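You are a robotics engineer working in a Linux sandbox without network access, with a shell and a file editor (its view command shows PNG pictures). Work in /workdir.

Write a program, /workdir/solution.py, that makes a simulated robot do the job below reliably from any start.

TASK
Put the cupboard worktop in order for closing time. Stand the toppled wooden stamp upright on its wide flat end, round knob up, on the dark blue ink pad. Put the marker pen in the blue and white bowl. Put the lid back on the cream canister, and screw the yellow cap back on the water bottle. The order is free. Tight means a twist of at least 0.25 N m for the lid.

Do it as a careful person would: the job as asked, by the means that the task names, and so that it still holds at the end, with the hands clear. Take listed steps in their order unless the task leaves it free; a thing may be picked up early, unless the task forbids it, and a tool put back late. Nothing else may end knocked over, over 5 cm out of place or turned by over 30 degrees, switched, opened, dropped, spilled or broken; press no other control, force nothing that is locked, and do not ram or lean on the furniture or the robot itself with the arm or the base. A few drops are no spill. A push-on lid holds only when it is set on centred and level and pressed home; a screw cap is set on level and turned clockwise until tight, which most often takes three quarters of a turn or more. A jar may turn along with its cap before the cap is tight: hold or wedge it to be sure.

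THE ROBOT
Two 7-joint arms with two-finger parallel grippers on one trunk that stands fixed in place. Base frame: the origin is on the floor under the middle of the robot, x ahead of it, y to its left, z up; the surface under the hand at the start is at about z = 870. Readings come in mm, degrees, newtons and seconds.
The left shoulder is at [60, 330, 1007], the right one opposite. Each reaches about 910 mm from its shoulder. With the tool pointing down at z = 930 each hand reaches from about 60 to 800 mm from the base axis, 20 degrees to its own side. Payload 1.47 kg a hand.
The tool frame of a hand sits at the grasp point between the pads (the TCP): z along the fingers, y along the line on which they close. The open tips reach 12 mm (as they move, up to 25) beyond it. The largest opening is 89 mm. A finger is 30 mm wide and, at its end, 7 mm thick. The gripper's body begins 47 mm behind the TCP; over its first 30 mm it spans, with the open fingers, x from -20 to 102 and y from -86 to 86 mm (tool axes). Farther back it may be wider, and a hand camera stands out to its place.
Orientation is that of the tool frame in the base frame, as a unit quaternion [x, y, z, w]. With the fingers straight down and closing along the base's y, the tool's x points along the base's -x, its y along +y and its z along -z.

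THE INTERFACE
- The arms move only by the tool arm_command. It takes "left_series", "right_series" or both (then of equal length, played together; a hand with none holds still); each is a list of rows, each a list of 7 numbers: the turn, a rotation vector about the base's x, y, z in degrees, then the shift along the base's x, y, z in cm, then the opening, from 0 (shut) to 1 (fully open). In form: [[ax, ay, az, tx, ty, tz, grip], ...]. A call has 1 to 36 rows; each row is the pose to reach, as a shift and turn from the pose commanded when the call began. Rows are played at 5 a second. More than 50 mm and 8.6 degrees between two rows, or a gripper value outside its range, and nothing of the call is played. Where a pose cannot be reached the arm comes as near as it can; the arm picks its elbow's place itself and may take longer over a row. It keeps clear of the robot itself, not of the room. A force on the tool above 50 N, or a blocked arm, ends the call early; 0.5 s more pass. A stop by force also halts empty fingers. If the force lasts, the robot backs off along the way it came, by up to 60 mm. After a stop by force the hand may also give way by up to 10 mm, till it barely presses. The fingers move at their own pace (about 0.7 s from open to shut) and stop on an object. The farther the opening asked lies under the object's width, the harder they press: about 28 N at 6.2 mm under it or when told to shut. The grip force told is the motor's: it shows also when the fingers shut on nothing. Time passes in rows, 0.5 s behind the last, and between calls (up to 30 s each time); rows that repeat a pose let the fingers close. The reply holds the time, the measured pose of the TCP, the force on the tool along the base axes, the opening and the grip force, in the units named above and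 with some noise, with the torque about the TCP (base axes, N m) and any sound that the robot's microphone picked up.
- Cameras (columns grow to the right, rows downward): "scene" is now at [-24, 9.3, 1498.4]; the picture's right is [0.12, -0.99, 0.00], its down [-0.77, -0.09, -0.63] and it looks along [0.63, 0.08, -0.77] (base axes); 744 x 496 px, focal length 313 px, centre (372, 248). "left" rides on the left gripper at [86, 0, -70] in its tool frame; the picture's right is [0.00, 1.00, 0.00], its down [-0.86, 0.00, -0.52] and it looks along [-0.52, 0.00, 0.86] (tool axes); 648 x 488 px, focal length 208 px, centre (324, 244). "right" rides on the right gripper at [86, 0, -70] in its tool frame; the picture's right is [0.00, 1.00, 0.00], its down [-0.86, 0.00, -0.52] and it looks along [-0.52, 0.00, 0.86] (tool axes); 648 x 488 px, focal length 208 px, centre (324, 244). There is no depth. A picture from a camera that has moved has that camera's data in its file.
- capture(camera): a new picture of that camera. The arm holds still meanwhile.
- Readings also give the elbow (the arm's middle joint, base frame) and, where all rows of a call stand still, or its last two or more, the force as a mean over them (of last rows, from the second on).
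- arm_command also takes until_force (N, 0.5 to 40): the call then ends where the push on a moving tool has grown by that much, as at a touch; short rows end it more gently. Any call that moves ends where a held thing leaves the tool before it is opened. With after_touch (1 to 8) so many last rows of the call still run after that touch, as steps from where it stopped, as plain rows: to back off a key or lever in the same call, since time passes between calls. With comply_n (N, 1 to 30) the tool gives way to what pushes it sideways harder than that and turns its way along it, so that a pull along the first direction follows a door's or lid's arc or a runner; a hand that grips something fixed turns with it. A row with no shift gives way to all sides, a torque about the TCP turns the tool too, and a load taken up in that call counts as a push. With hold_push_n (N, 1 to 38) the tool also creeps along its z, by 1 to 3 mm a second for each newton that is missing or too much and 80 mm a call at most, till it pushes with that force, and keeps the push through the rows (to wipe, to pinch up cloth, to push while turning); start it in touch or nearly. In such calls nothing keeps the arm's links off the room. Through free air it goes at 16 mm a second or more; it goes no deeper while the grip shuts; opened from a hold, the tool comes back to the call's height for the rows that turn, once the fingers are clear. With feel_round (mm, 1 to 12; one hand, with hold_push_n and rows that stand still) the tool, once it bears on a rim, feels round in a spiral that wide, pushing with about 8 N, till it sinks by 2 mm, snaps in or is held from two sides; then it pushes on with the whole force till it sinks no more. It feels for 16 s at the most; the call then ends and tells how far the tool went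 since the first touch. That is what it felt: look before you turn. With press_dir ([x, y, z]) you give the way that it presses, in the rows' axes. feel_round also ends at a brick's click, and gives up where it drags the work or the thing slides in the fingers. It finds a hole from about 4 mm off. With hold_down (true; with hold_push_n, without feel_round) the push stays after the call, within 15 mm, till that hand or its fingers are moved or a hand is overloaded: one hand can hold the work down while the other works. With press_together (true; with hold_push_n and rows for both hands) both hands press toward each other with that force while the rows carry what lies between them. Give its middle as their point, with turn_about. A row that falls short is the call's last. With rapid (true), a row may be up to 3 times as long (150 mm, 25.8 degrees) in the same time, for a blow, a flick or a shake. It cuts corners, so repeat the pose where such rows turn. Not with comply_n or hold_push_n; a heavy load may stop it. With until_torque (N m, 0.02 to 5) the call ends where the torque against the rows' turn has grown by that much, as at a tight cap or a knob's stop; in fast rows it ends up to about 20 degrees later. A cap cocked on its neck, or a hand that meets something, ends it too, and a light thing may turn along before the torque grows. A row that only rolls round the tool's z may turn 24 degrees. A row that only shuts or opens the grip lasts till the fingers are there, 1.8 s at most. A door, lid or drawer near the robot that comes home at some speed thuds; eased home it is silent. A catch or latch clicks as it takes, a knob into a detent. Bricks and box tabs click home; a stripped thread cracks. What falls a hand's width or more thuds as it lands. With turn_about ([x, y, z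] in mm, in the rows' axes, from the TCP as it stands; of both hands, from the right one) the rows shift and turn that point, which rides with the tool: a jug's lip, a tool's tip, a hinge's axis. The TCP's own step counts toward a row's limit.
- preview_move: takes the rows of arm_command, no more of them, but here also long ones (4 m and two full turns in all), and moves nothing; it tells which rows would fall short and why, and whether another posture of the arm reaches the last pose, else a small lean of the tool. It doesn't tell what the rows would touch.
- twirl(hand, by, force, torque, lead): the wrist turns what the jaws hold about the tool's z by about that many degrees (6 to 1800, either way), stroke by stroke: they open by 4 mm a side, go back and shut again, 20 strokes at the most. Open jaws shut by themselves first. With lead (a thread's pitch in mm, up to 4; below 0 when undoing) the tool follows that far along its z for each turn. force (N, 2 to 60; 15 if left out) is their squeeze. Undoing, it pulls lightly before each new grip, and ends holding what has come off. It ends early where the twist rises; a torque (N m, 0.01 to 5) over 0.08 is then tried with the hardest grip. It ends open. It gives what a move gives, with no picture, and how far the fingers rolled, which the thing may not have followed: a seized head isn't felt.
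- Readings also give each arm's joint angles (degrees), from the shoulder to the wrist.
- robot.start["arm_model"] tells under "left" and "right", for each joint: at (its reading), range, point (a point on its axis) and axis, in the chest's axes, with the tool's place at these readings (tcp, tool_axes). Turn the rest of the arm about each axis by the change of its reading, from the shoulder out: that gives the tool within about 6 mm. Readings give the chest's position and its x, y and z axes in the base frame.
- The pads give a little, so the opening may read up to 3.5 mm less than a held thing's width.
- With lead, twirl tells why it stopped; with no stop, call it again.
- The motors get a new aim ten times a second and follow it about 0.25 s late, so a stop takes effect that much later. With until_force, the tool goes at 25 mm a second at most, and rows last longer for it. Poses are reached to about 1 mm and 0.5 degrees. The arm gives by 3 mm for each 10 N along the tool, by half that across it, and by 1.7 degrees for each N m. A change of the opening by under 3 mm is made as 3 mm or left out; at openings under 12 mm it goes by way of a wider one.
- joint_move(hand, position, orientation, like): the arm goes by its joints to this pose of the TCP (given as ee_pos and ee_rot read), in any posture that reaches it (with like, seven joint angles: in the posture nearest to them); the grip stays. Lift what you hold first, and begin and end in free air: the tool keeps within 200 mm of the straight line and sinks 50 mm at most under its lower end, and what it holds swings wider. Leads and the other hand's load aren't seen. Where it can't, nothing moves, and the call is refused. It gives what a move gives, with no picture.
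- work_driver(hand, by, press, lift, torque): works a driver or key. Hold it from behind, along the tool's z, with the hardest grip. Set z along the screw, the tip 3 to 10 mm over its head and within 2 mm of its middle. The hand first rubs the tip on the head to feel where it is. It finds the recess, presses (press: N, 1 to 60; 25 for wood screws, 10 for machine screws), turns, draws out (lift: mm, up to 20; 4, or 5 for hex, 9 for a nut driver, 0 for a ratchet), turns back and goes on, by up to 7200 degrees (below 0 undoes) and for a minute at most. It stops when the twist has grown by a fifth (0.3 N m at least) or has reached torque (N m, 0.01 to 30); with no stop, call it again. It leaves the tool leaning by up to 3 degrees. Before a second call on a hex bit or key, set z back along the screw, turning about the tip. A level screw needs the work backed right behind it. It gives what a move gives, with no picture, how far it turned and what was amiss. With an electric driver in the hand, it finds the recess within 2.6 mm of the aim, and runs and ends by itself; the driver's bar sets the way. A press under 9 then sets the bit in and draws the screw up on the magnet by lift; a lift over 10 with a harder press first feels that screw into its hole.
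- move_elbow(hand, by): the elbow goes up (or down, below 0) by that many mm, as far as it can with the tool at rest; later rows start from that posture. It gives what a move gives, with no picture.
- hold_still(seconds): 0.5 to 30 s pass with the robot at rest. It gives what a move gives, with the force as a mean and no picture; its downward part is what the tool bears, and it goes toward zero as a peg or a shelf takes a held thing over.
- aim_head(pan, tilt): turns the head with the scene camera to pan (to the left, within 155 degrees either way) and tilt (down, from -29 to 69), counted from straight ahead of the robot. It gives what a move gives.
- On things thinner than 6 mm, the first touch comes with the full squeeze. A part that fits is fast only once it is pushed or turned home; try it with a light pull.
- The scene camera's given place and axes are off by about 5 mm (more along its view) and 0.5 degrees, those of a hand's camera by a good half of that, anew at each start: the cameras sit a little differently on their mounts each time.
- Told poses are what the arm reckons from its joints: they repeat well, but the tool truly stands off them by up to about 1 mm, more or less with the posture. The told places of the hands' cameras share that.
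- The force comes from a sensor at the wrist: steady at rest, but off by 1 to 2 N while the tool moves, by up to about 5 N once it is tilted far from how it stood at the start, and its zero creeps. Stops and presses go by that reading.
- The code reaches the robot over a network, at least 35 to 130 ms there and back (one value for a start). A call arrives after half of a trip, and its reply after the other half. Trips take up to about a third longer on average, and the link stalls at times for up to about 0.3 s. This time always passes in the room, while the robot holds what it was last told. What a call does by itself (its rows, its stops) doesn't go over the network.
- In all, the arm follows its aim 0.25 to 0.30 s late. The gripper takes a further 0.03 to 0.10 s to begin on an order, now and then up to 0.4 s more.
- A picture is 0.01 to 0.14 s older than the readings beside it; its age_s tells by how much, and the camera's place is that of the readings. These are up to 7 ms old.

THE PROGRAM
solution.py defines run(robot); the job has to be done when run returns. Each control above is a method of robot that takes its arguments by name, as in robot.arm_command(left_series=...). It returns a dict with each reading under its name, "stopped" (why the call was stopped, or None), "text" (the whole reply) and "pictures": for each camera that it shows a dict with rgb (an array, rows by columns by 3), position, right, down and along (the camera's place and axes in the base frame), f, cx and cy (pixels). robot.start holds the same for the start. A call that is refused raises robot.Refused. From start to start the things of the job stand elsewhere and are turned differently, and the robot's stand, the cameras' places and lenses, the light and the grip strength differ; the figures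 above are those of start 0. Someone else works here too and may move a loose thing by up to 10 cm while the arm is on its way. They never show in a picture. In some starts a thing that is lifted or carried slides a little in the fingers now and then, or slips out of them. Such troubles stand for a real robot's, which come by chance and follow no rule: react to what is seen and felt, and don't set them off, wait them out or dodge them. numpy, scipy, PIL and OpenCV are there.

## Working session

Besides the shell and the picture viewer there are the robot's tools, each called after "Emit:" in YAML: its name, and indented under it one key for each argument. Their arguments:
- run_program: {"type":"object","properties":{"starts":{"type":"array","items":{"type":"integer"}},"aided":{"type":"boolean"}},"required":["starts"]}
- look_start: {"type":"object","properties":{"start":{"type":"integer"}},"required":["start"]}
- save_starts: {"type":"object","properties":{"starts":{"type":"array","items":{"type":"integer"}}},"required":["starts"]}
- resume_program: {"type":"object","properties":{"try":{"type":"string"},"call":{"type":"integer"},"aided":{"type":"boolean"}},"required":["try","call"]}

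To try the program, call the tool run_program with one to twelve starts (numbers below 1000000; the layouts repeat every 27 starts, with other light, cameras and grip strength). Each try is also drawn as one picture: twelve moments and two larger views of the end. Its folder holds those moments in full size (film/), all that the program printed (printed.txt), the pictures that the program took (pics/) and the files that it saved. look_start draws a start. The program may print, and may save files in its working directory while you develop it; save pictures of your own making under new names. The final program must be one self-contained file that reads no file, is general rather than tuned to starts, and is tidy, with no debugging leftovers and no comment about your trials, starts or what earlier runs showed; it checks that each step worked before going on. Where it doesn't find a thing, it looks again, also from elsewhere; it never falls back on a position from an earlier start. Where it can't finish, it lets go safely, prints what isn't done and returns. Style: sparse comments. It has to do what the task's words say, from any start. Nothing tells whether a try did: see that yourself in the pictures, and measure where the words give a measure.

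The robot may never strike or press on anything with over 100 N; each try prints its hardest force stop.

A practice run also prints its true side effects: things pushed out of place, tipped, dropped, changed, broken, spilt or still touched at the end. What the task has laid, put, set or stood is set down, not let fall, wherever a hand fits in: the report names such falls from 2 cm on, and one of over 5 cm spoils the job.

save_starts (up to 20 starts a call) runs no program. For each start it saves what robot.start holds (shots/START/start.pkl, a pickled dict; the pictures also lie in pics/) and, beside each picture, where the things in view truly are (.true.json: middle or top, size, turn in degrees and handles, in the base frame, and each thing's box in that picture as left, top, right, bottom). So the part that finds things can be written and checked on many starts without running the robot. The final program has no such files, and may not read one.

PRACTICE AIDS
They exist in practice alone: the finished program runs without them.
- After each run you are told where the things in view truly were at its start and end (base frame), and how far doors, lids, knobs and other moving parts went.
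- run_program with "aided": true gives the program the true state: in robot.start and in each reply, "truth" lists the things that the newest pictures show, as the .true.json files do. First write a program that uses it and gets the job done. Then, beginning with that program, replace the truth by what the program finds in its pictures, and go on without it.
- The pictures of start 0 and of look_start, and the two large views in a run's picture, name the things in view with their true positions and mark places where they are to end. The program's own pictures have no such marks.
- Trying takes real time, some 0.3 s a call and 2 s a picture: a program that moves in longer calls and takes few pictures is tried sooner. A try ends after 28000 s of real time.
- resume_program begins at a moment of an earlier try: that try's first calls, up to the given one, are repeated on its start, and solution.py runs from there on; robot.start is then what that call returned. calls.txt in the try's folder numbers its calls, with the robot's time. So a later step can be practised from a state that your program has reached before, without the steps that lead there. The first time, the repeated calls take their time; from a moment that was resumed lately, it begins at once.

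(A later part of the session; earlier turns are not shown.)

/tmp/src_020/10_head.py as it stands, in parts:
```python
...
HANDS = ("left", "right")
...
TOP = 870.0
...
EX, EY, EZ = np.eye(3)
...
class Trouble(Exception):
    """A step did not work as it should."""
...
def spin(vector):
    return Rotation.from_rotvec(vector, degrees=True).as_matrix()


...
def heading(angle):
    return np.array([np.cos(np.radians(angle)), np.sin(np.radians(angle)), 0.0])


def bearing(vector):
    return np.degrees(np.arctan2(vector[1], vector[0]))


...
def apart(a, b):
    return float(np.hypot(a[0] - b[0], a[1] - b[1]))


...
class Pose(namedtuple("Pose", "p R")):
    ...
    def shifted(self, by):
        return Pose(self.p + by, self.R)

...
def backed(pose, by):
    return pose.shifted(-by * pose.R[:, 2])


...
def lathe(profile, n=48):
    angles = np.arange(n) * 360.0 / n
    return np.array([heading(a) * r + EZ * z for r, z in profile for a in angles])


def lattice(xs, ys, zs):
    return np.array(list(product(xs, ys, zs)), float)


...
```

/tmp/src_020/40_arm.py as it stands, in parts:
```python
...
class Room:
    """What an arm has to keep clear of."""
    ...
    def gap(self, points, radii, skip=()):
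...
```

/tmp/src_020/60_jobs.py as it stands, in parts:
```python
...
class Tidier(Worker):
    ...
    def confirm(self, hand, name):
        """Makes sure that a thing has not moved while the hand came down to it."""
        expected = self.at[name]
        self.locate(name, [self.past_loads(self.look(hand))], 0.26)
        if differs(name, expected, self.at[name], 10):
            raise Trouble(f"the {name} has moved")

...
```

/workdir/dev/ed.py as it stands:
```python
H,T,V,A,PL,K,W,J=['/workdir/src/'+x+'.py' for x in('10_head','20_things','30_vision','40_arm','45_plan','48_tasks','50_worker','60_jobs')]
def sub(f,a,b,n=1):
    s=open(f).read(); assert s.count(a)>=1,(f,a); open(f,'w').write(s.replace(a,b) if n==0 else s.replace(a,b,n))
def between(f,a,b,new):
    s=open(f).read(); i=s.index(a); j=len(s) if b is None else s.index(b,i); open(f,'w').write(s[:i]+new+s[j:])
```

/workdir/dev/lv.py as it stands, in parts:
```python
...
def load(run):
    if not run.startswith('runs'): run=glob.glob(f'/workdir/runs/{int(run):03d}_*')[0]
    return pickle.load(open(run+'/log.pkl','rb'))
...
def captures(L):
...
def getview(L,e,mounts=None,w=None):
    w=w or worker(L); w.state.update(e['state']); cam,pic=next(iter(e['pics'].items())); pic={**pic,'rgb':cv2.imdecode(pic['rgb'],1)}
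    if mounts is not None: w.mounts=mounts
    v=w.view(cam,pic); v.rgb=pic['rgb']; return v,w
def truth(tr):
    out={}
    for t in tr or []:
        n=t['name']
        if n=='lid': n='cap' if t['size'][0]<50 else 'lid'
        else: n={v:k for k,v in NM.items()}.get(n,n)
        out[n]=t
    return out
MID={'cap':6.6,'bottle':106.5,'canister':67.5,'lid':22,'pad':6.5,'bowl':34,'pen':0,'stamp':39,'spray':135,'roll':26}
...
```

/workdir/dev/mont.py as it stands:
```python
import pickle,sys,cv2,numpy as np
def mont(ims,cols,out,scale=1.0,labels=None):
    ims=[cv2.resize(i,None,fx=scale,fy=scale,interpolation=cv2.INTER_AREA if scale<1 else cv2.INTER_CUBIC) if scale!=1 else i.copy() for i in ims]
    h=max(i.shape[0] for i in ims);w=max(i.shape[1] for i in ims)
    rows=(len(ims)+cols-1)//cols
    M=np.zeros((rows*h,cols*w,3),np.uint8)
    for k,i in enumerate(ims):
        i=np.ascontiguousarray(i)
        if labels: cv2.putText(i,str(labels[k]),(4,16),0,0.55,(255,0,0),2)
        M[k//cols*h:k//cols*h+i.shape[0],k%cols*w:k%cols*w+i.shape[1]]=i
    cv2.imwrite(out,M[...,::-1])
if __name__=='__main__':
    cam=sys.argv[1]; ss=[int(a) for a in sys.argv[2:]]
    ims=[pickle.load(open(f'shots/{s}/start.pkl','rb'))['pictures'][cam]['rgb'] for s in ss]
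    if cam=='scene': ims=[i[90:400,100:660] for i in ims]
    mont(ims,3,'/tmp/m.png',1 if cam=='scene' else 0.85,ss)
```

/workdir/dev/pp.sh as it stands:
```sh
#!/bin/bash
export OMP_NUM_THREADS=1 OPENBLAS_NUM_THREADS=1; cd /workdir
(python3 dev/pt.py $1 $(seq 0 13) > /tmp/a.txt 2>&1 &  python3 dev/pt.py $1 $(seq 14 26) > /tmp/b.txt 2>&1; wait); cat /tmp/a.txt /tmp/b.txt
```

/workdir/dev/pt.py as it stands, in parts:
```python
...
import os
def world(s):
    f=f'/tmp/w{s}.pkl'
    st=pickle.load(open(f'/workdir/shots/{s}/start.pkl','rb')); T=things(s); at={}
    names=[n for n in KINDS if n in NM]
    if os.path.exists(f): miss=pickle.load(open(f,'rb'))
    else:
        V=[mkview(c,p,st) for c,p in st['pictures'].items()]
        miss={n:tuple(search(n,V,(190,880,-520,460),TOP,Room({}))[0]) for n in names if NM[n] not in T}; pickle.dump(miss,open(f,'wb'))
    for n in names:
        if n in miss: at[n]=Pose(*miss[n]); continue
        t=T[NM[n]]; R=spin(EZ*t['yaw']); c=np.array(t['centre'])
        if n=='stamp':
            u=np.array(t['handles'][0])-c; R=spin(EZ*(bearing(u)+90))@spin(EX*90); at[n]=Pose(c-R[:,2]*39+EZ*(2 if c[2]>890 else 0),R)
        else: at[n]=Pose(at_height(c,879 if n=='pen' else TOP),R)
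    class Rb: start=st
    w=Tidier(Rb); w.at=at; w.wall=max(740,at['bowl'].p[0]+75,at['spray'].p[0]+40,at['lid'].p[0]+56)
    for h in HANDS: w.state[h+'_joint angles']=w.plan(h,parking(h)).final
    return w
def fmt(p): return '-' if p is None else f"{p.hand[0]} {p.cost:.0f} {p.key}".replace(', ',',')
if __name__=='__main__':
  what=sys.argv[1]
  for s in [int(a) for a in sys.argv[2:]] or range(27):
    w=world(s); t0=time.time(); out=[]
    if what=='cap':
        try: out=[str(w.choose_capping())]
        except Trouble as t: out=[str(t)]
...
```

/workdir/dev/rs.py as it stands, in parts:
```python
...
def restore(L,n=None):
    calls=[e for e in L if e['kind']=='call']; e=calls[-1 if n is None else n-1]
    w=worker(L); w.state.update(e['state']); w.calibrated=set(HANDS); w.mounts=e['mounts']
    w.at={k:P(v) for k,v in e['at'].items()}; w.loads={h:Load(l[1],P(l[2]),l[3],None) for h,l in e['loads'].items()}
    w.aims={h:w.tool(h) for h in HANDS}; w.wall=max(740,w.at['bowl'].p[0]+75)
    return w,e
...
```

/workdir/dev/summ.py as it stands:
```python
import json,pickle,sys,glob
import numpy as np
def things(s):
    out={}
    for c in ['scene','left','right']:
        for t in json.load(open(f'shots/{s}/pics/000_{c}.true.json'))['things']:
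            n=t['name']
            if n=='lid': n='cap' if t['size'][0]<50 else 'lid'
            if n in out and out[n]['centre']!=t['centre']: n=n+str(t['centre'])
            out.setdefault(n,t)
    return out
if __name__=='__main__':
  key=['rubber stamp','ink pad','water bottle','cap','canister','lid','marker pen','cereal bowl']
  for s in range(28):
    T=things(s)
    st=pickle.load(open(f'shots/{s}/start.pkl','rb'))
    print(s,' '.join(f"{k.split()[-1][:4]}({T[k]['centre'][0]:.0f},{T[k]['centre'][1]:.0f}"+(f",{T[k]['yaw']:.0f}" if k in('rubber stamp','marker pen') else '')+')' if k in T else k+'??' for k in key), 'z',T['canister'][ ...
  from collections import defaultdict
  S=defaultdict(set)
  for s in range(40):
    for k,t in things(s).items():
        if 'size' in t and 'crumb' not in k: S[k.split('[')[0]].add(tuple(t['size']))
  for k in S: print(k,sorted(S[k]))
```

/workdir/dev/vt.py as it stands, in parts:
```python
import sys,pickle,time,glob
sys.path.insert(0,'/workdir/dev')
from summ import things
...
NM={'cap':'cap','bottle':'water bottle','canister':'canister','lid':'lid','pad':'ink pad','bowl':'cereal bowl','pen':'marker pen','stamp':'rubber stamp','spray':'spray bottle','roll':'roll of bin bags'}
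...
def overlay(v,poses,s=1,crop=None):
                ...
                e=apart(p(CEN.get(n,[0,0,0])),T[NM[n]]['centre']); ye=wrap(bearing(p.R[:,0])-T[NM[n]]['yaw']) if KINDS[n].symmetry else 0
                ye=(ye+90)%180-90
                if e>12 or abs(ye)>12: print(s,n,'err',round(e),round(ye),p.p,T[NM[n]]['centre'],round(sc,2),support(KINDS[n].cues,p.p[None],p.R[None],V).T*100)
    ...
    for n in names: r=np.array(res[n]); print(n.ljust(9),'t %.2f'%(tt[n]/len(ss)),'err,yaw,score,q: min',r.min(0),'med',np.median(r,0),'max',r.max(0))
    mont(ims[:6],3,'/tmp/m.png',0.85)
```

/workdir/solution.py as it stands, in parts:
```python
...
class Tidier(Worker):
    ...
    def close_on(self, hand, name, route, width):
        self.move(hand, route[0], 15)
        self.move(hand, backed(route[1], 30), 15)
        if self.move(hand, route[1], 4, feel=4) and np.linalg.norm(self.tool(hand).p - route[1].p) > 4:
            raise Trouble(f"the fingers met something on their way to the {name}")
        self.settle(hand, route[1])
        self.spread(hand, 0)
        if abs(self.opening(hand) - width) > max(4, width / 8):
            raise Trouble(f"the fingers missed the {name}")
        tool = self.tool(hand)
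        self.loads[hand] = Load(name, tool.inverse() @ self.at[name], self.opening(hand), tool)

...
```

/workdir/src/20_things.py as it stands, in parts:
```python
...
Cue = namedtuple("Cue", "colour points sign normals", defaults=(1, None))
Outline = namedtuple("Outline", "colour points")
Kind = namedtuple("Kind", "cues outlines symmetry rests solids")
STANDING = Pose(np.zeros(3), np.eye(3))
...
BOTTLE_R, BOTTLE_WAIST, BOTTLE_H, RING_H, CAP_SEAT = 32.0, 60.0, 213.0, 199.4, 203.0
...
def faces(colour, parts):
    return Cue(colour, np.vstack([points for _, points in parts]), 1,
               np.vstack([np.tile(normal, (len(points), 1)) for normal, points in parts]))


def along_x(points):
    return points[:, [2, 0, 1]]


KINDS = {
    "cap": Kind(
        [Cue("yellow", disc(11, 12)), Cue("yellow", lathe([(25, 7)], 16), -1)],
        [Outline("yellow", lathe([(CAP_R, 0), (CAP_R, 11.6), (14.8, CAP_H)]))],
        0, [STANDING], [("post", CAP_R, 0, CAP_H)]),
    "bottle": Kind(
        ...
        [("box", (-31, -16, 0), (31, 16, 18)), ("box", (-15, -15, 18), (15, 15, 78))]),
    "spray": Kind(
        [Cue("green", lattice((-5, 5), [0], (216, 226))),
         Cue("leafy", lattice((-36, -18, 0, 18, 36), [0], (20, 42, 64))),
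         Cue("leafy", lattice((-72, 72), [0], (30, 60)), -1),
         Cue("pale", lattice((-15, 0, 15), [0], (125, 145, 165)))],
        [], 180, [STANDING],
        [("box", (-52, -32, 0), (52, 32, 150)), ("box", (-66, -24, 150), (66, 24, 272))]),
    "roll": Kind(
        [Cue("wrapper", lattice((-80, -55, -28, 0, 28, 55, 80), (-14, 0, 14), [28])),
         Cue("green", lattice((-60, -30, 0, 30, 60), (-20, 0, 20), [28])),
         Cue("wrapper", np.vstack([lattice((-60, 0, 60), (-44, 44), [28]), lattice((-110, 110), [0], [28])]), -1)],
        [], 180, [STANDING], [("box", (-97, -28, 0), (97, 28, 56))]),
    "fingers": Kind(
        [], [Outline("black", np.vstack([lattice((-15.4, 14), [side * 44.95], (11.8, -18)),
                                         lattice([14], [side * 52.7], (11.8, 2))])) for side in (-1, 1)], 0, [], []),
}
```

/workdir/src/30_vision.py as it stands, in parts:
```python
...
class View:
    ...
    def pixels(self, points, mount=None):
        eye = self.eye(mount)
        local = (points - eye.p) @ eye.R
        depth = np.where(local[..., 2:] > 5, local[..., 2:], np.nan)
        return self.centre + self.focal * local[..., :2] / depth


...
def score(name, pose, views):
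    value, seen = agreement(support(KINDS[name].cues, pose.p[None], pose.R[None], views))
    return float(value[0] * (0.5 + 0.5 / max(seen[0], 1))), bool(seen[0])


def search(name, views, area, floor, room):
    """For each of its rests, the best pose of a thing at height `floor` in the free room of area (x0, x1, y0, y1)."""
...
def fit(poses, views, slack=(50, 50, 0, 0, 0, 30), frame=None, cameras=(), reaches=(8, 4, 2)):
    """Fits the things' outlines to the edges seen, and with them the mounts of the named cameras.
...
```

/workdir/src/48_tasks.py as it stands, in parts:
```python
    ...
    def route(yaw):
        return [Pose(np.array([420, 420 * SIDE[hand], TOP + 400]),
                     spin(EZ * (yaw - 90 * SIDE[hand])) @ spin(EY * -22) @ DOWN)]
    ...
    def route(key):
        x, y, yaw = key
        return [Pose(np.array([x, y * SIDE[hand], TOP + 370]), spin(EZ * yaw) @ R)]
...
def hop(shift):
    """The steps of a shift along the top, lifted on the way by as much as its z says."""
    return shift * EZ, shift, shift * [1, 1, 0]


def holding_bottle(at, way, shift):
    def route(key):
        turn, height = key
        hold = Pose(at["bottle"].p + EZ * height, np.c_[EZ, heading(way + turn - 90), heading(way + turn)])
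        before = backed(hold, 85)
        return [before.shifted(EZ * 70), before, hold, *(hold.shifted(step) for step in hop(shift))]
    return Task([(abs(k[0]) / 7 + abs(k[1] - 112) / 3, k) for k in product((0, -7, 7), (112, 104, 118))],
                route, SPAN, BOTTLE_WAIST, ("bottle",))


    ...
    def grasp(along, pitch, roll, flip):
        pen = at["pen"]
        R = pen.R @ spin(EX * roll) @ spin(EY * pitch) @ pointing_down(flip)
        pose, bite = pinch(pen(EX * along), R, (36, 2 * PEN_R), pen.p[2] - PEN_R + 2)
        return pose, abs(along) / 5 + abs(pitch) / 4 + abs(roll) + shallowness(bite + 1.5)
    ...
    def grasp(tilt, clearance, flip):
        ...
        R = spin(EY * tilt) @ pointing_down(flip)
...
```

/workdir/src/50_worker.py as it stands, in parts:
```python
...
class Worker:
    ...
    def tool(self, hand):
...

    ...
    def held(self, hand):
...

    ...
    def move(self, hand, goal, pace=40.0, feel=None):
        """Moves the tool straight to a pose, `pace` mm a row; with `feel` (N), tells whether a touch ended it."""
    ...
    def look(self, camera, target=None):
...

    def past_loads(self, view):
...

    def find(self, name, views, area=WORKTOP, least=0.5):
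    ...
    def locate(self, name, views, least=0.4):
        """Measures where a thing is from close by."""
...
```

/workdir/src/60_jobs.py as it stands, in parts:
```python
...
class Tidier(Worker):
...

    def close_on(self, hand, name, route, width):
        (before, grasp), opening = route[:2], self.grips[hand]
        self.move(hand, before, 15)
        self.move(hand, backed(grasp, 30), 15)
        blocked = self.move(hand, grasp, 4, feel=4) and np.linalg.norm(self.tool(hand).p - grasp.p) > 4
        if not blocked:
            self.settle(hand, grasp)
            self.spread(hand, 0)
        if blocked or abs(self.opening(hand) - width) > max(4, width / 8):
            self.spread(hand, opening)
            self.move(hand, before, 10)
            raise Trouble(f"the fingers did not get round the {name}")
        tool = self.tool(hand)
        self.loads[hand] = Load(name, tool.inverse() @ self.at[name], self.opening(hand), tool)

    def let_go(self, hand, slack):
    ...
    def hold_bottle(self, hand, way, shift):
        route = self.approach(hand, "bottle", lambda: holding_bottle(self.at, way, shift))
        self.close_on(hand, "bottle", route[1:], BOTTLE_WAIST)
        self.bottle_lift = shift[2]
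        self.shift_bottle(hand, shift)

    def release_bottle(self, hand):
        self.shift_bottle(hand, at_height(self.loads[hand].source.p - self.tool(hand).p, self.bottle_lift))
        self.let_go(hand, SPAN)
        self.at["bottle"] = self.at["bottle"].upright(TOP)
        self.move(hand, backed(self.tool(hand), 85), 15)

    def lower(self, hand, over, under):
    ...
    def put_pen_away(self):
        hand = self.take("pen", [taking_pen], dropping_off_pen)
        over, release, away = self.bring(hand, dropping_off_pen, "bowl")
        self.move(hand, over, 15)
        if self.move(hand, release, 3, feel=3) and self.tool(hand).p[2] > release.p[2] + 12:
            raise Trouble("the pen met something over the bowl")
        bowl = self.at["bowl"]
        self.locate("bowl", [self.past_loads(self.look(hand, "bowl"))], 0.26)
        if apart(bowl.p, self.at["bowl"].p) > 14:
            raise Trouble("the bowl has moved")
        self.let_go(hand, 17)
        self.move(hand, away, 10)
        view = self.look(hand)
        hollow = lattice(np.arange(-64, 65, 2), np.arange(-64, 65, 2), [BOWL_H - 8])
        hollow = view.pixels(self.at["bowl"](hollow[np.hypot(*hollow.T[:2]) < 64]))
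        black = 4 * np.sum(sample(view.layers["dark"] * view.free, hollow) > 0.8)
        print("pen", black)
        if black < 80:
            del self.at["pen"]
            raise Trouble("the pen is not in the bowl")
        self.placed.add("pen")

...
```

View /tmp/spray.png

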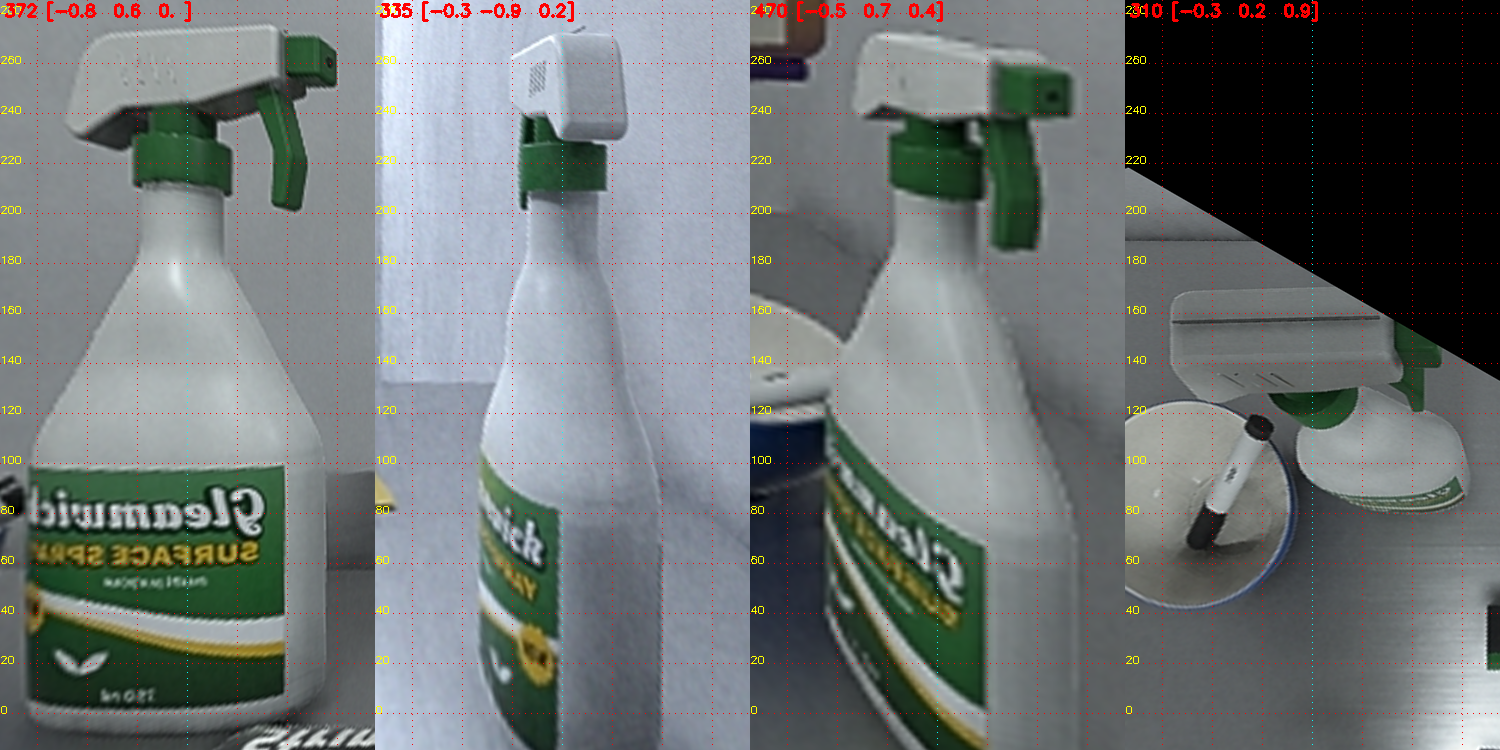

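View /tmp/roll.png

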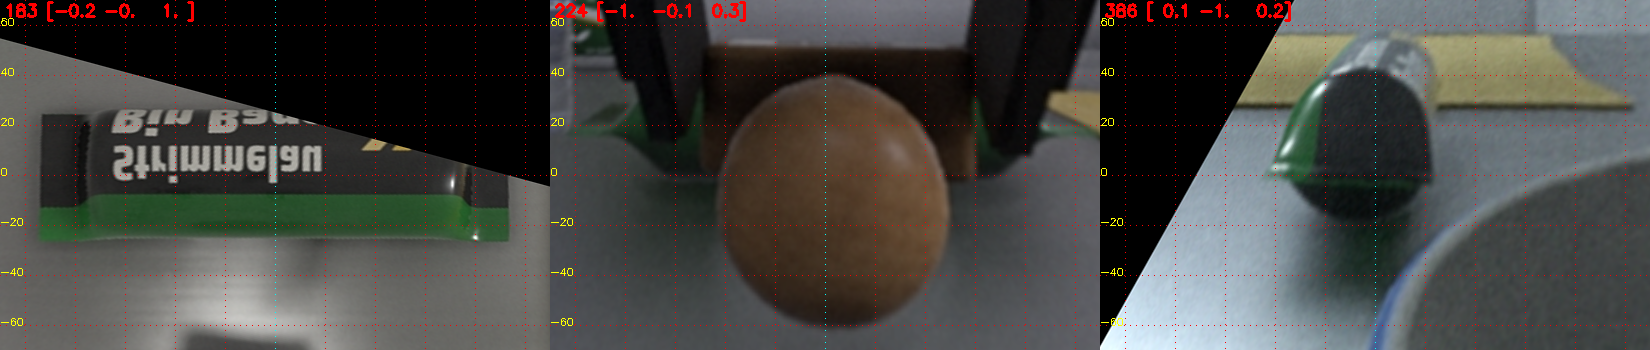

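```bash
cd /workdir; cat > /tmp/e.py <<'E'
import sys; sys.path.insert(0,'/workdir/dev')
from ed import *
between(T,'    "spray": Kind(','    "fingers": Kind(','''    "spray": Kind(
        [Cue("green", lattice((-7, 7), [0], (214, 224))),
         Cue("green", np.array([(-38, 0, 212), (-39, 0, 224), (-47, 0, 260)])),
         faces("leafy", [(heading(a), label([a], (16, 38, 60, 88))) for a in (-130, -110, -90, -70, -50)]),
         Cue("green", np.vstack([label((-115, -90, -65), (112, -10)), lattice((-58, 58), [0], (30, 70))]), -1)],
        [Outline("green", lathe([(16.5, 210), (16.5, 229)], 16)),
         Outline("green", lattice((-55, -40), (-8, 8), (252, 269))),
         *(Outline("green", label((a, a + 25), (8, 98))) for a in (-140, -115, -90, -65))],
        360, [STANDING],
        [("box", (-53, -19, 0), (53, 19, 125)), ("box", (-38, -31, 0), (38, 31, 125)),
         ("box", (-42, -25, 125), (42, 25, 200)), ("box", (-60, -20, 200), (60, 20, 273))]),
    "roll": Kind(
        [Cue("wrapper", lattice((-80, -55, -28, 0, 28, 55, 80), (-14, 0, 14), [28])),
         faces("green", [(np.array([0, y, z - 26]) / 26, lattice((-60, -30, 0, 30, 60), [y], [z]))
                         for y, z in ((13, 48), (20, 42), (25, 33))]),
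         Cue("green", lattice((-60, -30, 0, 30, 60), (0, -10), [51]), -1),
         Cue("wrapper", np.vstack([lattice((-60, 0, 60), (-44, 44), [28]), lattice((-110, 110), [0], [28])]), -1)],
        [Outline("wrapper", np.vstack([along_x(lathe([(25.5, -73), (25.5, 73)], 16)) + EZ * 26.5,
                                       lattice((-94, 94), (-25, 25), [26])]))],
        360, [STANDING], [("box", (-84, -27, 0), (84, 27, 55)), ("box", (-97, -27, 0), (97, 27, 36))]),
''')
sub(T,'''def along_x(''','''def label(angles, heights):
    """Points on the oval body of the spray bottle."""
    return np.array([heading(a) * [50, 29, 0] + EZ * z for a in angles for z in heights])


def along_x(''')
E
python3 /tmp/e.py; cat > dev/sv.py <<'E'
"""redo the first survey of logged runs: sv.py names runs"""
from rs import *
import os
names=sys.argv[1].split(','); ims=[]
for run in sys.argv[2:]:
    L=load(run); T=truth(L[0]['state'].get('truth')); caps=captures(L)[:5]; w,_=restore(L,caps[-1][0]+3); V=[]
    for n,e,_ in caps: T.update(truth(e['reply'].get('truth'))); V.append(getview(L,e,None,w)[0])
    o=[]
    for name in names:
        t0=time.time(); w.at.pop(name,None); p=w.find(name,V)
        if p is None: o.append(name+' none'); continue
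        w.at[name]=p; q=fit({name:p},V)[1][name]
        o.append(f"{name} {(p(EZ*MID[name])-np.array(T[name]['centre']))[:2] if name in T else p.p} yaw {bearing(p.R[:,0]):.0f} sc {score(name,p,V)[0]:.2f} q {q:.2f} {time.time()-t0:.1f}s")
    print(run[5:],*o)
    for v in (V[0],V[2],V[3]):
        for name in names:
            if name in w.at and np.isfinite(u:=v.pixels(w.at[name](EZ*MID[name]))).all() and 0<u[0]<640 and 0<u[1]<480: ims.append(overlay(v,w.at,2,(w.at[name](EZ*MID[name]),70)))
mont(ims[:15],5,'/tmp/m.png',1.0)
E
python3 dev/sv.py spray,roll runs/020_start* runs/019_start{0,2,3}; sed -i "s/ye=(ye+90)%180-90/ye=(ye+90)%180-90/" dev/vt.py; cp /tmp/m.png /tmp/m1.png; python3 dev/vt.py spray,roll | tail -22
```

```text
020_start1 spray [ 1.3 -1. ] yaw -80 sc 0.76 q 0.40 0.6s roll [-1.   0.8] yaw 90 sc 0.71 q 0.54 0.7s
020_start11 spray [-0.6 -1.6] yaw -81 sc 0.67 q 0.26 0.6s roll [-1.3 -0.1] yaw 90 sc 0.70 q 0.62 0.7s
020_start12 spray [3.9 0.8] yaw -82 sc 0.70 q 0.27 0.6s roll [ 0.1 -2.3] yaw 90 sc 0.72 q 0.56 0.7s
020_start13 spray [-0.6 -1. ] yaw -93 sc 0.83 q 0.32 0.6s roll [-0.1 -0.2] yaw 90 sc 0.72 q 0.58 0.7s
020_start14 spray [ 3.8 -2.2] yaw -84 sc 0.79 q 0.38 0.6s roll [-0.4 -0.7] yaw 90 sc 0.67 q 0.53 0.7s
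020_start24 spray [810.2 118.5 870. ] yaw -80 sc 0.56 q 0.27 0.6s roll [ 1.5 -0.8] yaw 90 sc 0.72 q 0.56 0.7s
020_start26 spray [4.1 0.5] yaw -83 sc 0.90 q 0.29 0.6s roll [-0.6 -0.6] yaw 90 sc 0.69 q 0.60 0.8s
020_start8 spray [4.6 0. ] yaw -83 sc 0.88 q 0.26 0.6s roll [-0.3 -2.2] yaw 90 sc 0.73 q 0.63 0.7s
019_start0 spray [ 0.2 -1.5] yaw -86 sc 0.50 q 0.30 0.5s roll [-0.2  1.6] yaw 90 sc 0.69 q 0.64 0.7s
019_start2 spray none roll [-1.3 -0.7] yaw 91 sc 0.66 q 0.62 0.7s
019_start3 spray [2.4 0.7] yaw -98 sc 0.77 q 0.32 0.6s roll [0.3 0.2] yaw 90 sc 0.72 q 0.59 0.7s
4 spray err 9 -80 [703.6 118.8 870. ] [712.0, 121.0, 1005.0] 0.57 [[ 2.   nan 26.2]]
21 spray (no truth) [627.5 164.9 870. ] 0.39
25 spray err 338 -5 [385.4 103.2 870. ] [720.0, 153.0, 1005.0] 0.24 [[0. 0. 0.]]
28 spray (no truth) [410.8 208.8 870. ] 0.3
32 spray err 8 -61 [665.  228.8 870. ] [670.0, 235.0, 1005.0] 0.52 [[9.2 nan 0.4]]
39 spray (no truth) [343.6 264.3 870. ] 0.24
spray     t 0.12 err,yaw,score,q: min [ 0.   0.  24.1  1.6] med [ 0.9  0.  52.9 23.8] max [338.3  80.3  89.6  36.1]
roll      t 0.43 err,yaw,score,q: min [ 0.   0.  69.9 35.2] med [ 3.2  0.3 84.5 52. ] max [ 7.7  1.5 90.7 66.9]
```

View /tmp/m1.png

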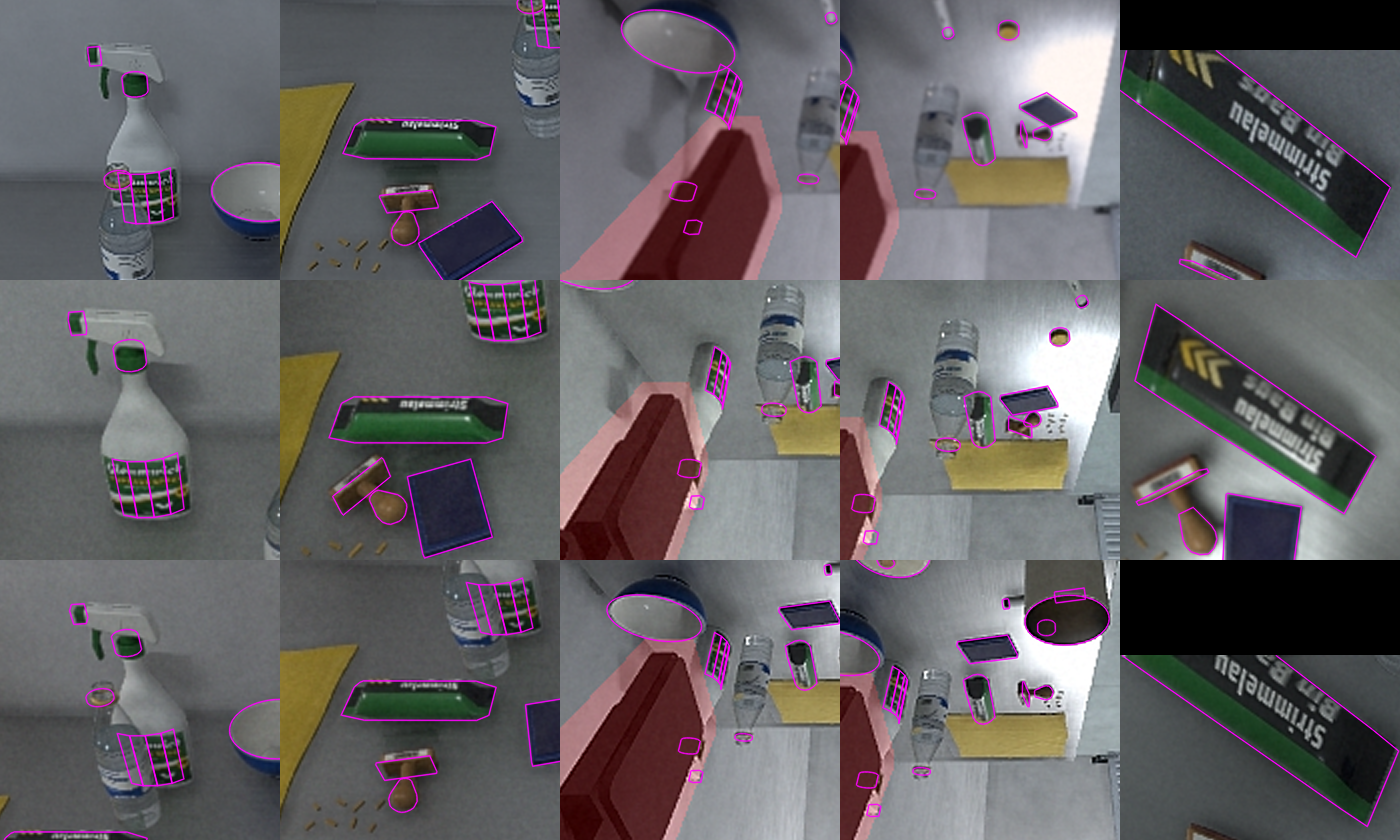

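```bash
cd /workdir; cat > /tmp/e.py <<'E'
import sys; sys.path.insert(0,'/workdir/dev')
from ed import *
sub(T,'[50, 29, 0]','[55, 29, 0]')
sub(T,'''        [Cue("green", lattice((-7, 7), [0], (214, 224))),
         Cue("green", np.array([(-38, 0, 212), (-39, 0, 224), (-47, 0, 260)])),
''','''        [Cue("leafy", lattice((-7, 7), [0], (214, 224))),
         Cue("leafy", np.array([(-38, 0, 212), (-39, 0, 224), (-47, 0, 260), (0, 0, 219)])),
''')
sub(T,'lattice((-58, 58), [0], (30, 70))','lattice((-64, 64), [0], (30, 70))')
sub(T,'label((a, a + 25), (8, 98))) for a in (-140, -115, -90, -65))','label((a, a + 29), (8, 98))) for a in (-148, -119, -90, -61))')
sub(T,'''("box", (-53, -19, 0), (53, 19, 125)), ("box", (-38, -31, 0), (38, 31, 125)),
         ("box", (-42, -25, 125), (42, 25, 200))''','''("box", (-57, -20, 0), (57, 20, 130)), ("box", (-42, -31, 0), (42, 31, 130)),
         ("box", (-44, -25, 130), (44, 25, 200))''')
E
python3 /tmp/e.py; python3 dev/sv.py spray runs/020_start* runs/019_start{0,2,3}; python3 dev/vt.py spray | tail -22
```

```text
020_start1 spray [-0.9  0.3] yaw -89 sc 0.85 q 0.47 0.8s
020_start11 spray [ 1.6 -0.3] yaw -86 sc 0.82 q 0.35 0.7s
020_start12 spray [ 0.7 -0.2] yaw -89 sc 0.71 q 0.38 0.7s
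020_start13 spray [-0.1 -2.6] yaw -89 sc 0.83 q 0.49 0.7s
020_start14 spray [ 1.2 -2. ] yaw -89 sc 0.92 q 0.45 0.6s
020_start24 spray [810.2 120.3 870. ] yaw -90 sc 0.93 q 0.44 0.7s
020_start26 spray [-0.6 -1.6] yaw -89 sc 0.91 q 0.42 0.7s
020_start8 spray [ 0.2 -1.4] yaw -89 sc 0.91 q 0.38 0.7s
019_start0 spray [-0.6 -2.2] yaw -90 sc 0.73 q 0.31 0.6s
019_start2 spray [-2.   0.1] yaw -97 sc 0.62 q 0.25 0.6s
019_start3 spray [ 3.3 -2.5] yaw -94 sc 0.86 q 0.44 0.7s
4 spray err 13 -80 [699.8 117.9 870. ] [712.0, 121.0, 1005.0] 0.77 [[ 3.6  nan 30.4]]
16 spray err 11 -67 [681.4 192.9 870. ] [670.0, 192.0, 1005.0] 0.64 [[ 9.9  nan 31.5]]
25 spray err 223 73 [502.3 102.8 870. ] [720.0, 153.0, 1005.0] 0.55 [[26.   nan  2.7]]
28 spray (no truth) [370.  220.5 870. ] 0.34
32 spray err 3 -20 [668.7 232.1 870. ] [670.0, 235.0, 1005.0] 0.67 [[10.   nan 59.6]]
39 spray (no truth) [711.7 241.9 870. ] 0.39
spray     t 0.17 err,yaw,score,q: min [ 0.   0.  33.9  3.7] med [ 0.5  0.1 63.9 23.6] max [223.5  79.9  96.5  39.3]
```

```bash
cd /workdir; rm -f /tmp/w*.pkl; python3 - <<'E'
s=open('dev/pt.py').read()
s=s.replace("def world(s):","def world(s,seed=0,moved=None):")
s=s.replace("        miss={n:tuple(search(n,V,(190,880,-520,460),TOP,Room({}))[0]) for n in names if NM[n] not in T}; pickle.dump","""        T2={}
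        for k in (s+27,s-27):
            if 0<=k<40: T2=things(k)
        tr=T.get('spray bottle trigger')
        miss={n:(np.array([tr['centre'][0],tr['centre'][1]-36,TOP]),spin(EZ*-90)) if n=='spray' and tr else tuple(search(n,V,(190,880,-520,460),TOP,Room({}))[0]) for n in names if NM[n] not in T}; pickle.dump""")
s=s.replace("    class Rb: start=st\n","""    class Rb: start=st
    wall=max(740,at['bowl'].p[0]+75,at['spray'].p[0]+40,at['lid'].p[0]+56)
    if seed:
        rng=np.random.default_rng(seed*100+s)
        at={n:Pose(p.p+rng.normal(0,1.2,3)*[1,1,0],spin(EZ*rng.normal(0,2))@p.R) for n,p in at.items()}
        for _ in range(200 if moved else 0):
            n=rng.choice(moved); p=at[n]; q=p.shifted(heading(rng.uniform(0,360))*rng.uniform(40,100))
            pts=np.vstack([q(lathe([(x[1],x[2]+3)],12) if x[0]=='post' else lattice(*zip(x[1],x[2])) if x[0]=='box' else lathe([(75,60),(40,10)],12)) for x in KINDS[n].solids]+[q.p[None]])
            front=at['cap'].p[0]-50
            if Room({k:v for k,v in at.items() if k!=n},wall).gap(pts,8).min()>0 and pts[:,0].min()>min(front,p.p[0]-20) and -450<q.p[1]<340: at[n]=q; print('  moved',n,(q.p-p.p).astype(int)[:2],end=' '); break
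""")
s=s.replace("w.wall=max(740,at['bowl'].p[0]+75,at['spray'].p[0]+40,at['lid'].p[0]+56)","w.wall=wall")
s=s.replace("w=world(s); t0","w=world(s,int(os.environ.get('SEED',0)),os.environ.get('MV') and os.environ['MV'].split(',')); t0")
open('dev/pt.py','w').write(s)
E
SEED=1 dev/pp.sh stamp; SEED=1 dev/pp.sh cap
```

```text
0 knob l 76 (10,-8,180) / r 114 (10,-8,180) | foot l 46 (14,15.5,180) / r 86 (14,15.5,180) 8s
1 knob l 112 (34,8,0) / - | foot - / r 31 (33,10,180) 7s
2 knob - / - | foot l 83 (14,15.5,180) / r 70 (14,15.5,180) 2s
3 knob l 54 (34,0,0) / r 47 (34,0,0) | foot - / r 30 (33,10,180) 10s
4 knob l 70 (10,0,180) / r 59 (18,0,180) | foot l 40 (14,15.5,180) / r 32 (20,15.5,180) 10s
5 knob l 70 (10,0,180) / r 67 (10,0,180) | foot - / r 50 (14,15.5,180) 10s
6 knob l 64 (10,0,180) / r 74 (18,0,180) | foot - / r 74 (20,15.5,180) 11s
7 knob l 68 (10,0,180) / r 54 (18,0,180) | foot - / r 29 (20,15.5,180) 9s
8 knob - / - | foot l 65 (20,15.5,180) / r 111 (20,15.5,180) 3s
9 knob l 47 (34,0,0) / - | foot - / - 7s
10 knob l 73 (10,0,180) / r 61 (10,0,180) | foot l 43 (14,15.5,180) / r 35 (14,15.5,180) 9s
11 knob - / - | foot l 50 (47,10,0) / - 5s
12 knob l 62 (18,0,180) / r 53 (18,0,180) | foot - / r 29 (26,10,180) 9s
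13 knob l 59 (18,0,180) / r 44 (34,0,0) | foot - / r 31 (33,10,180) 12s
14 knob - / - | foot l 78 (14,15.5,180) / r 79 (26,15.5,180) 3s
15 knob l 75 (18,0,180) / r 60 (10,0,180) | foot - / r 38 (14,15.5,180) 8s
16 knob - / - | foot l 77 (14,15.5,180) / r 78 (20,15.5,180) 2s
17 knob l 65 (10,0,180) / r 57 (18,0,180) | foot - / r 39 (20,15.5,180) 11s
18 knob l 68 (10,0,180) / r 63 (18,0,180) | foot - / r 39 (20,15.5,180) 13s
19 knob l 78 (10,-8,180) / - | foot l 46 (14,15.5,180) / - 7s
20 knob l 60 (18,0,180) / r 60 (18,0,180) | foot - / r 37 (26,10,180) 10s
21 knob l 70 (10,0,180) / r 75 (10,-8,180) | foot - / r 59 (14,15.5,180) 9s
22 knob l 67 (18,8,180) / r 86 (18,-8,180) | foot - / - 5s
23 knob - / - | foot l 79 (20,15.5,180) / r 99 (20,15.5,180) 2s
24 knob l 57 (18,0,180) / r 46 (34,0,0) | foot - / r 23 (33,10,180) 13s
25 knob l 61 (18,0,180) / r 44 (34,0,0) | foot - / r 25 (33,10,180) 12s
26 knob l 85 (34,0,0) / r 76 (34,0,180) | foot l 73 (33,10,180) / r 48 (33,10,180) 15s
0 ('left', np.float64(120.0), array([-0.,  0.,  0.]), True) 2s
1 ('left', np.float64(100.0), array([-0.,  0.,  0.]), True) 3s
2 ('right', np.float64(-100.0), array([-0., -0.,  0.]), True) 2s
3 ('right', np.float64(-60.0), array([-0., -0.,  0.]), True) 2s
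4 ('left', np.float64(120.0), array([-0.,  0.,  0.]), True) 3s
5 ('left', np.float64(120.0), array([-0.,  0.,  0.]), True) 2s
6 ('right', np.float64(-100.0), array([-0., -0.,  0.]), True) 3s
7 ('left', np.float64(100.0), array([-0.,  0.,  0.]), True) 3s
8 ('right', np.float64(-100.0), array([-0., -0.,  0.]), True) 6s
9 ('left', np.float64(120.0), array([-0.,  0.,  0.]), True) 2s
10 ('left', np.float64(100.0), array([-0.,  0.,  0.]), True) 2s
11 ('left', np.float64(60.0), array([-0.,  0.,  0.]), True) 3s
12 ('left', np.float64(60.0), array([-0.,  0.,  0.]), False) 11s
13 ('left', np.float64(100.0), array([-29.3,  19.1,   4. ]), True) 5s
14 ('left', np.float64(140.0), array([-0.,  0.,  0.]), True) 2s
15 ('right', np.float64(-80.0), array([-0., -0.,  0.]), True) 5s
16 ('left', np.float64(140.0), array([-0.,  0.,  0.]), True) 2s
17 ('left', np.float64(20.0), array([-0.,  0.,  0.]), True) 3s
18 ('left', np.float64(140.0), array([-0.,  0.,  0.]), True) 3s
19 ('right', np.float64(-140.0), array([-0., -0.,  0.]), True) 6s
20 ('left', np.float64(140.0), array([-0.,  0.,  0.]), True) 2s
21 ('left', np.float64(120.0), array([-0.,  0.,  0.]), True) 3s
22 ('left', np.float64(120.0), array([-0.,  0.,  0.]), True) 3s
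23 ('left', np.float64(120.0), array([-0.,  0.,  0.]), True) 1s
24 ('left', np.float64(120.0), array([-25.9,  23.5,   4. ]), True) 5s
25 ('left', np.float64(80.0), array([-0.,  0.,  0.]), True) 3s
26 ('right', np.float64(-100.0), array([-0., -0.,  0.]), True) 6s
```

```bash
cd /workdir; cat > dev/mv.py <<'E'
from rs import *
import os
for run in sorted(glob.glob('/workdir/runs/0*_start*')):
    if int(run[14:17])<int(sys.argv[1]) or not os.path.exists(run+'/log.pkl'): continue
    try: L=pickle.load(open(run+'/log.pkl','rb'))
    except Exception: continue
    T={k:(0,v) for k,v in truth(L[0]['state'].get('truth')).items()}; n=0; held={}; calls=[]
    for e in L:
        if e['kind']!='call': continue
        n+=1; calls.append(e)
        for l in e.get('loads',{}).values(): held[l[1]]=n
        for k,t in truth(e['reply'].get('truth')).items():
            if k not in MID or not e['pics']: continue
            if k in T:
                d=np.array(t['centre'])-T[k][1]['centre']
                if np.linalg.norm(d)>6 and held.get(k,-9)<T[k][0]-1: print(run[14:],k,T[k][0],'->',n,T[k][1]['centre'],d,'yaw',T[k][1].get('yaw'),t.get('yaw'),[calls[i]['state'][h+'_ee_pos'] for i in (max(T[k][0]-1,0),n-1) for h in HANDS])
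            T[k]=(n,t)
E
python3 dev/mv.py 1 | cut -c1-250
```

```text
Traceback (most recent call last):
  File "/workdir/dev/mv.py", line 7, in <module>
    T={k:(0,v) for k,v in truth(L[0]['state'].get('truth')).items()}; n=0; held={}; calls=[]
                                ~~~~^^^^^^^^^
KeyError: 'state'
```

```bash
cd /workdir; sed -i "s/    T={k:(0,v)/    if 'state' not in L[0] or 'kind' not in L[0]: continue\n    T={k:(0,v)/" dev/mv.py; python3 dev/mv.py 1 | cut -c1-250
```

```text
015_start3 pen 153 -> 163 [610.0, -132.0, 879.0] [ 50. -24.  -1.] yaw 38.0 38.0 [[419.8, 420.1, 1270.0], [563.1, -168.0, 961.6], [419.8, 420.1, 1270.0], [420.2, -419.7, 1269.8]]
019_start2 pad 130 -> 136 [282.0, 162.0, 876.0] [2. 8. 0.] yaw -122.0 -122.0 [[294.1, 255.0, 966.7], [420.2, -420.2, 1269.9], [302.7, 239.5, 940.3], [420.2, -420.2, 1269.9]]
019_start3 pen 100 -> 109 [610.0, -132.0, 879.0] [-82. -21.   0.] yaw 38.0 41.0 [[420.4, 420.2, 1270.1], [563.9, -166.9, 962.2], [420.5, 420.2, 1270.1], [419.9, -420.1, 1270.0]]
019_start8 pad 127 -> 133 [396.0, 200.0, 876.0] [-2. 10.  0.] yaw 6.0 6.0 [[381.9, 266.6, 965.2], [420.0, -420.1, 1270.3], [405.5, 262.4, 942.6], [420.0, -420.2, 1270.2]]
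020_start1 canister 325 -> 332 [498.0, -316.0, 937.0] [ -23. -123. -884.] yaw 73.0 0.0 [[419.6, 420.2, 1270.4], [613.6, 40.5, 982.5], [419.6, 420.2, 1270.3], [420.6, -419.3, 1270.5]]
020_start24 cap 54 -> 70 [589.0, 67.0, 1080.0] [ 27. -23.   0.] yaw -98.0 -98.0 [[589.3, 67.4, 1135.2], [586.4, 73.7, 982.6], [420.1, 420.2, 1270.0], [481.5, -277.9, 1269.7]]
```

```bash
cd /workdir; cat > /tmp/e.py <<'E'
import sys; sys.path.insert(0,'/workdir/dev')
from ed import *
sub(K,'''        before = backed(hold, 85)
        return [before.shifted(EZ * 70), before, hold, *(hold.shifted(step) for step in hop(shift))]''','''        over = backed(hold, 10).shifted(EZ * (238 - height))
        return [over, hold.shifted(EZ * 55), hold, *(hold.shifted(step) for step in hop(shift))]''')
sub(K,'''def holding_bottle(at, way, shift):
''','''def holding_bottle(at, way, shift):
    """Level fingers that come down on both sides of the bottle."""
''')
sub(J,'''        self.move(hand, backed(grasp, 30), 15)
''','''        self.move(hand, grasp.shifted((before.p - grasp.p) * 0.45), 15)
''')
sub(J,'''        self.close_on(hand, "bottle", route[1:], BOTTLE_WAIST)''','''        self.move(hand, route[0], 15)
        if self.move(hand, route[1], 5, feel=4):
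            raise Trouble("the fingers met something over the bottle")
        self.confirm(hand, "bottle", 6)
        self.close_on(hand, "bottle", route[1:], BOTTLE_WAIST)''')
sub(J,'''        self.move(hand, backed(self.tool(hand), 85), 15)
''','''        self.move(hand, backed(self.tool(hand), 10).shifted(EZ * 130), 12)
''')
between(J,'''        bowl = self.at["bowl"]
''','        self.let_go(hand, 17)','''        self.confirm(hand, "bowl", 14)
''')
sub(J,'''    def close_on(''','''    def confirm(self, hand, name, tolerance):
        """Makes sure that a thing has not moved while the hand came down to it."""
        expected = self.at[name]
        self.locate(name, [self.past_loads(self.look(hand, name))], 0.26)
        if apart(expected.p, self.at[name].p) > tolerance:
            raise Trouble(f"the {name} has moved")

    def close_on(''')
E
python3 /tmp/e.py; export OMP_NUM_THREADS=1; (for s in 2 3 4 5 6 7; do SEED=$s python3 dev/pt.py stamp 11 9 22 ; done > /tmp/a.txt &  SEED=2 MV=stamp python3 dev/pt.py stamp > /tmp/b.txt; wait); sort -n /tmp/a.txt; cat /tmp/b.txt
```

```text
9 knob l 46 (34,0,0) / - | foot - / - 5s
9 knob l 47 (34,0,0) / - | foot - / - 5s
9 knob l 47 (34,0,0) / - | foot - / - 5s
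9 knob l 47 (34,0,0) / - | foot - / - 6s
9 knob l 49 (42,0,0) / - | foot - / - 4s
9 knob l 51 (50,0,0) / - | foot - / - 1s
11 knob - / - | foot l 48 (47,10,0) / - 4s
11 knob - / - | foot l 48 (47,10,0) / - 4s
11 knob - / - | foot l 48 (47,10,0) / - 5s
11 knob - / - | foot l 50 (47,10,0) / - 4s
11 knob - / - | foot l 50 (47,10,0) / - 7s
11 knob - / - | foot l 55 (47,10,0) / - 4s
22 knob l 63 (10,0,180) / r 66 (10,-8,180) | foot - / - 7s
22 knob l 63 (26,0,180) / r 66 (10,-8,180) | foot l 79 (20,10,180) / - 8s
22 knob l 64 (26,0,180) / r 67 (10,-8,180) | foot l 80 (20,10,180) / - 8s
22 knob l 66 (18,0,180) / r 76 (18,-8,180) | foot l 79 (20,10,180) / - 7s
22 knob l 67 (10,0,180) / r 75 (18,-8,180) | foot l 73 (20,10,180) / - 7s
22 knob l 72 (18,0,180) / r 71 (18,-8,180) | foot - / - 4s
  moved stamp [-44   4] 0 knob l 117 (10,-8,180) / - | foot l 90 (14,15.5,180) / - 5s
  moved stamp [ 39 -18] 1 knob l 53 (34,0,0) / r 49 (34,0,0) | foot - / r 42 (33,10,180) 9s
  moved stamp [38 10] 2 knob l 77 (10,0,180) / r 58 (10,0,180) | foot - / r 46 (20,10,180) 7s
  moved stamp [  8 -81] 3 knob l 45 (34,0,0) / r 48 (34,0,0) | foot - / r 30 (33,10,180) 8s
  moved stamp [39 65] 4 knob l 72 (18,0,180) / r 65 (18,-8,180) | foot - / r 59 (26,10,180) 9s
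  moved stamp [40 17] 5 knob l 73 (18,0,180) / r 69 (18,-8,180) | foot - / r 73 (26,4,180) 10s
  moved stamp [46 34] 6 knob l 60 (18,0,180) / r 74 (26,-8,180) | foot - / r 87 (26,10,180) 12s
7 knob l 67 (10,0,180) / r 53 (18,0,180) | foot - / r 39 (20,15.5,180) 10s
  moved stamp [-6 40] 8 knob l 56 (18,0,180) / r 72 (26,0,180) | foot - / r 78 (20,15.5,180) 11s
  moved stamp [-74  46] 9 knob l 45 (34,0,0) / - | foot l 36 (33,10,180) / - 8s
  moved stamp [44 57] 10 knob l 70 (10,0,180) / r 61 (10,0,180) | foot - / r 53 (20,4,180) 9s
  moved stamp [-55  22] 11 knob l 51 (34,0,0) / r 50 (34,0,0) | foot - / - 9s
  moved stamp [ -3 -81] 12 knob l 57 (18,0,180) / r 42 (34,0,0) | foot - / r 24 (33,10,180) 10s
  moved stamp [ -1 -41] 13 knob l 77 (34,0,0) / r 66 (34,8,0) | foot l 56 (20,15.5,180) / r 53 (20,15.5,180) 8s
  moved stamp [ 0 59] 14 knob l 70 (10,0,180) / r 79 (18,-8,180) | foot - / r 86 (14,4,180) 9s
  moved stamp [ 35 -69] 15 knob l 64 (26,0,180) / r 53 (26,0,180) | foot - / - 7s
  moved stamp [ 0 50] 16 knob l 69 (10,0,180) / r 82 (10,-8,180) | foot l 46 (14,15.5,180) / r 76 (14,10,180) 8s
  moved stamp [-16 -55] 17 knob l 66 (18,0,180) / r 56 (26,0,180) | foot - / r 41 (33,10,180) 14s
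  moved stamp [-20  59] 18 knob l 75 (10,0,180) / r 81 (10,-8,180) | foot l 48 (14,15.5,180) / r 96 (14,15.5,180) 8s
19 knob l 76 (10,-8,180) / - | foot l 45 (14,15.5,180) / - 6s
  moved stamp [ 34 -29] 20 knob l 55 (34,0,0) / r 49 (26,0,180) | foot - / r 36 (26,10,180) 12s
  moved stamp [ 27 -42] 21 knob l 72 (18,0,180) / r 66 (18,0,180) | foot - / - 8s
22 knob l 72 (18,0,180) / r 71 (18,-8,180) | foot - / - 5s
  moved stamp [45  8] 23 knob l 69 (18,0,180) / r 67 (18,0,180) | foot - / r 50 (26,10,180) 9s
24 knob l 58 (18,0,180) / r 45 (26,0,180) | foot - / r 24 (33,10,180) 11s
  moved stamp [ 1 41] 25 knob l 61 (18,0,180) / r 46 (34,0,0) | foot - / r 26 (33,10,180) 11s
  moved stamp [-3 72] 26 knob l 75 (26,0,0) / r 68 (18,0,180) | foot l 80 (20,15.5,180) / r 54 (26,10,180) 10s
```

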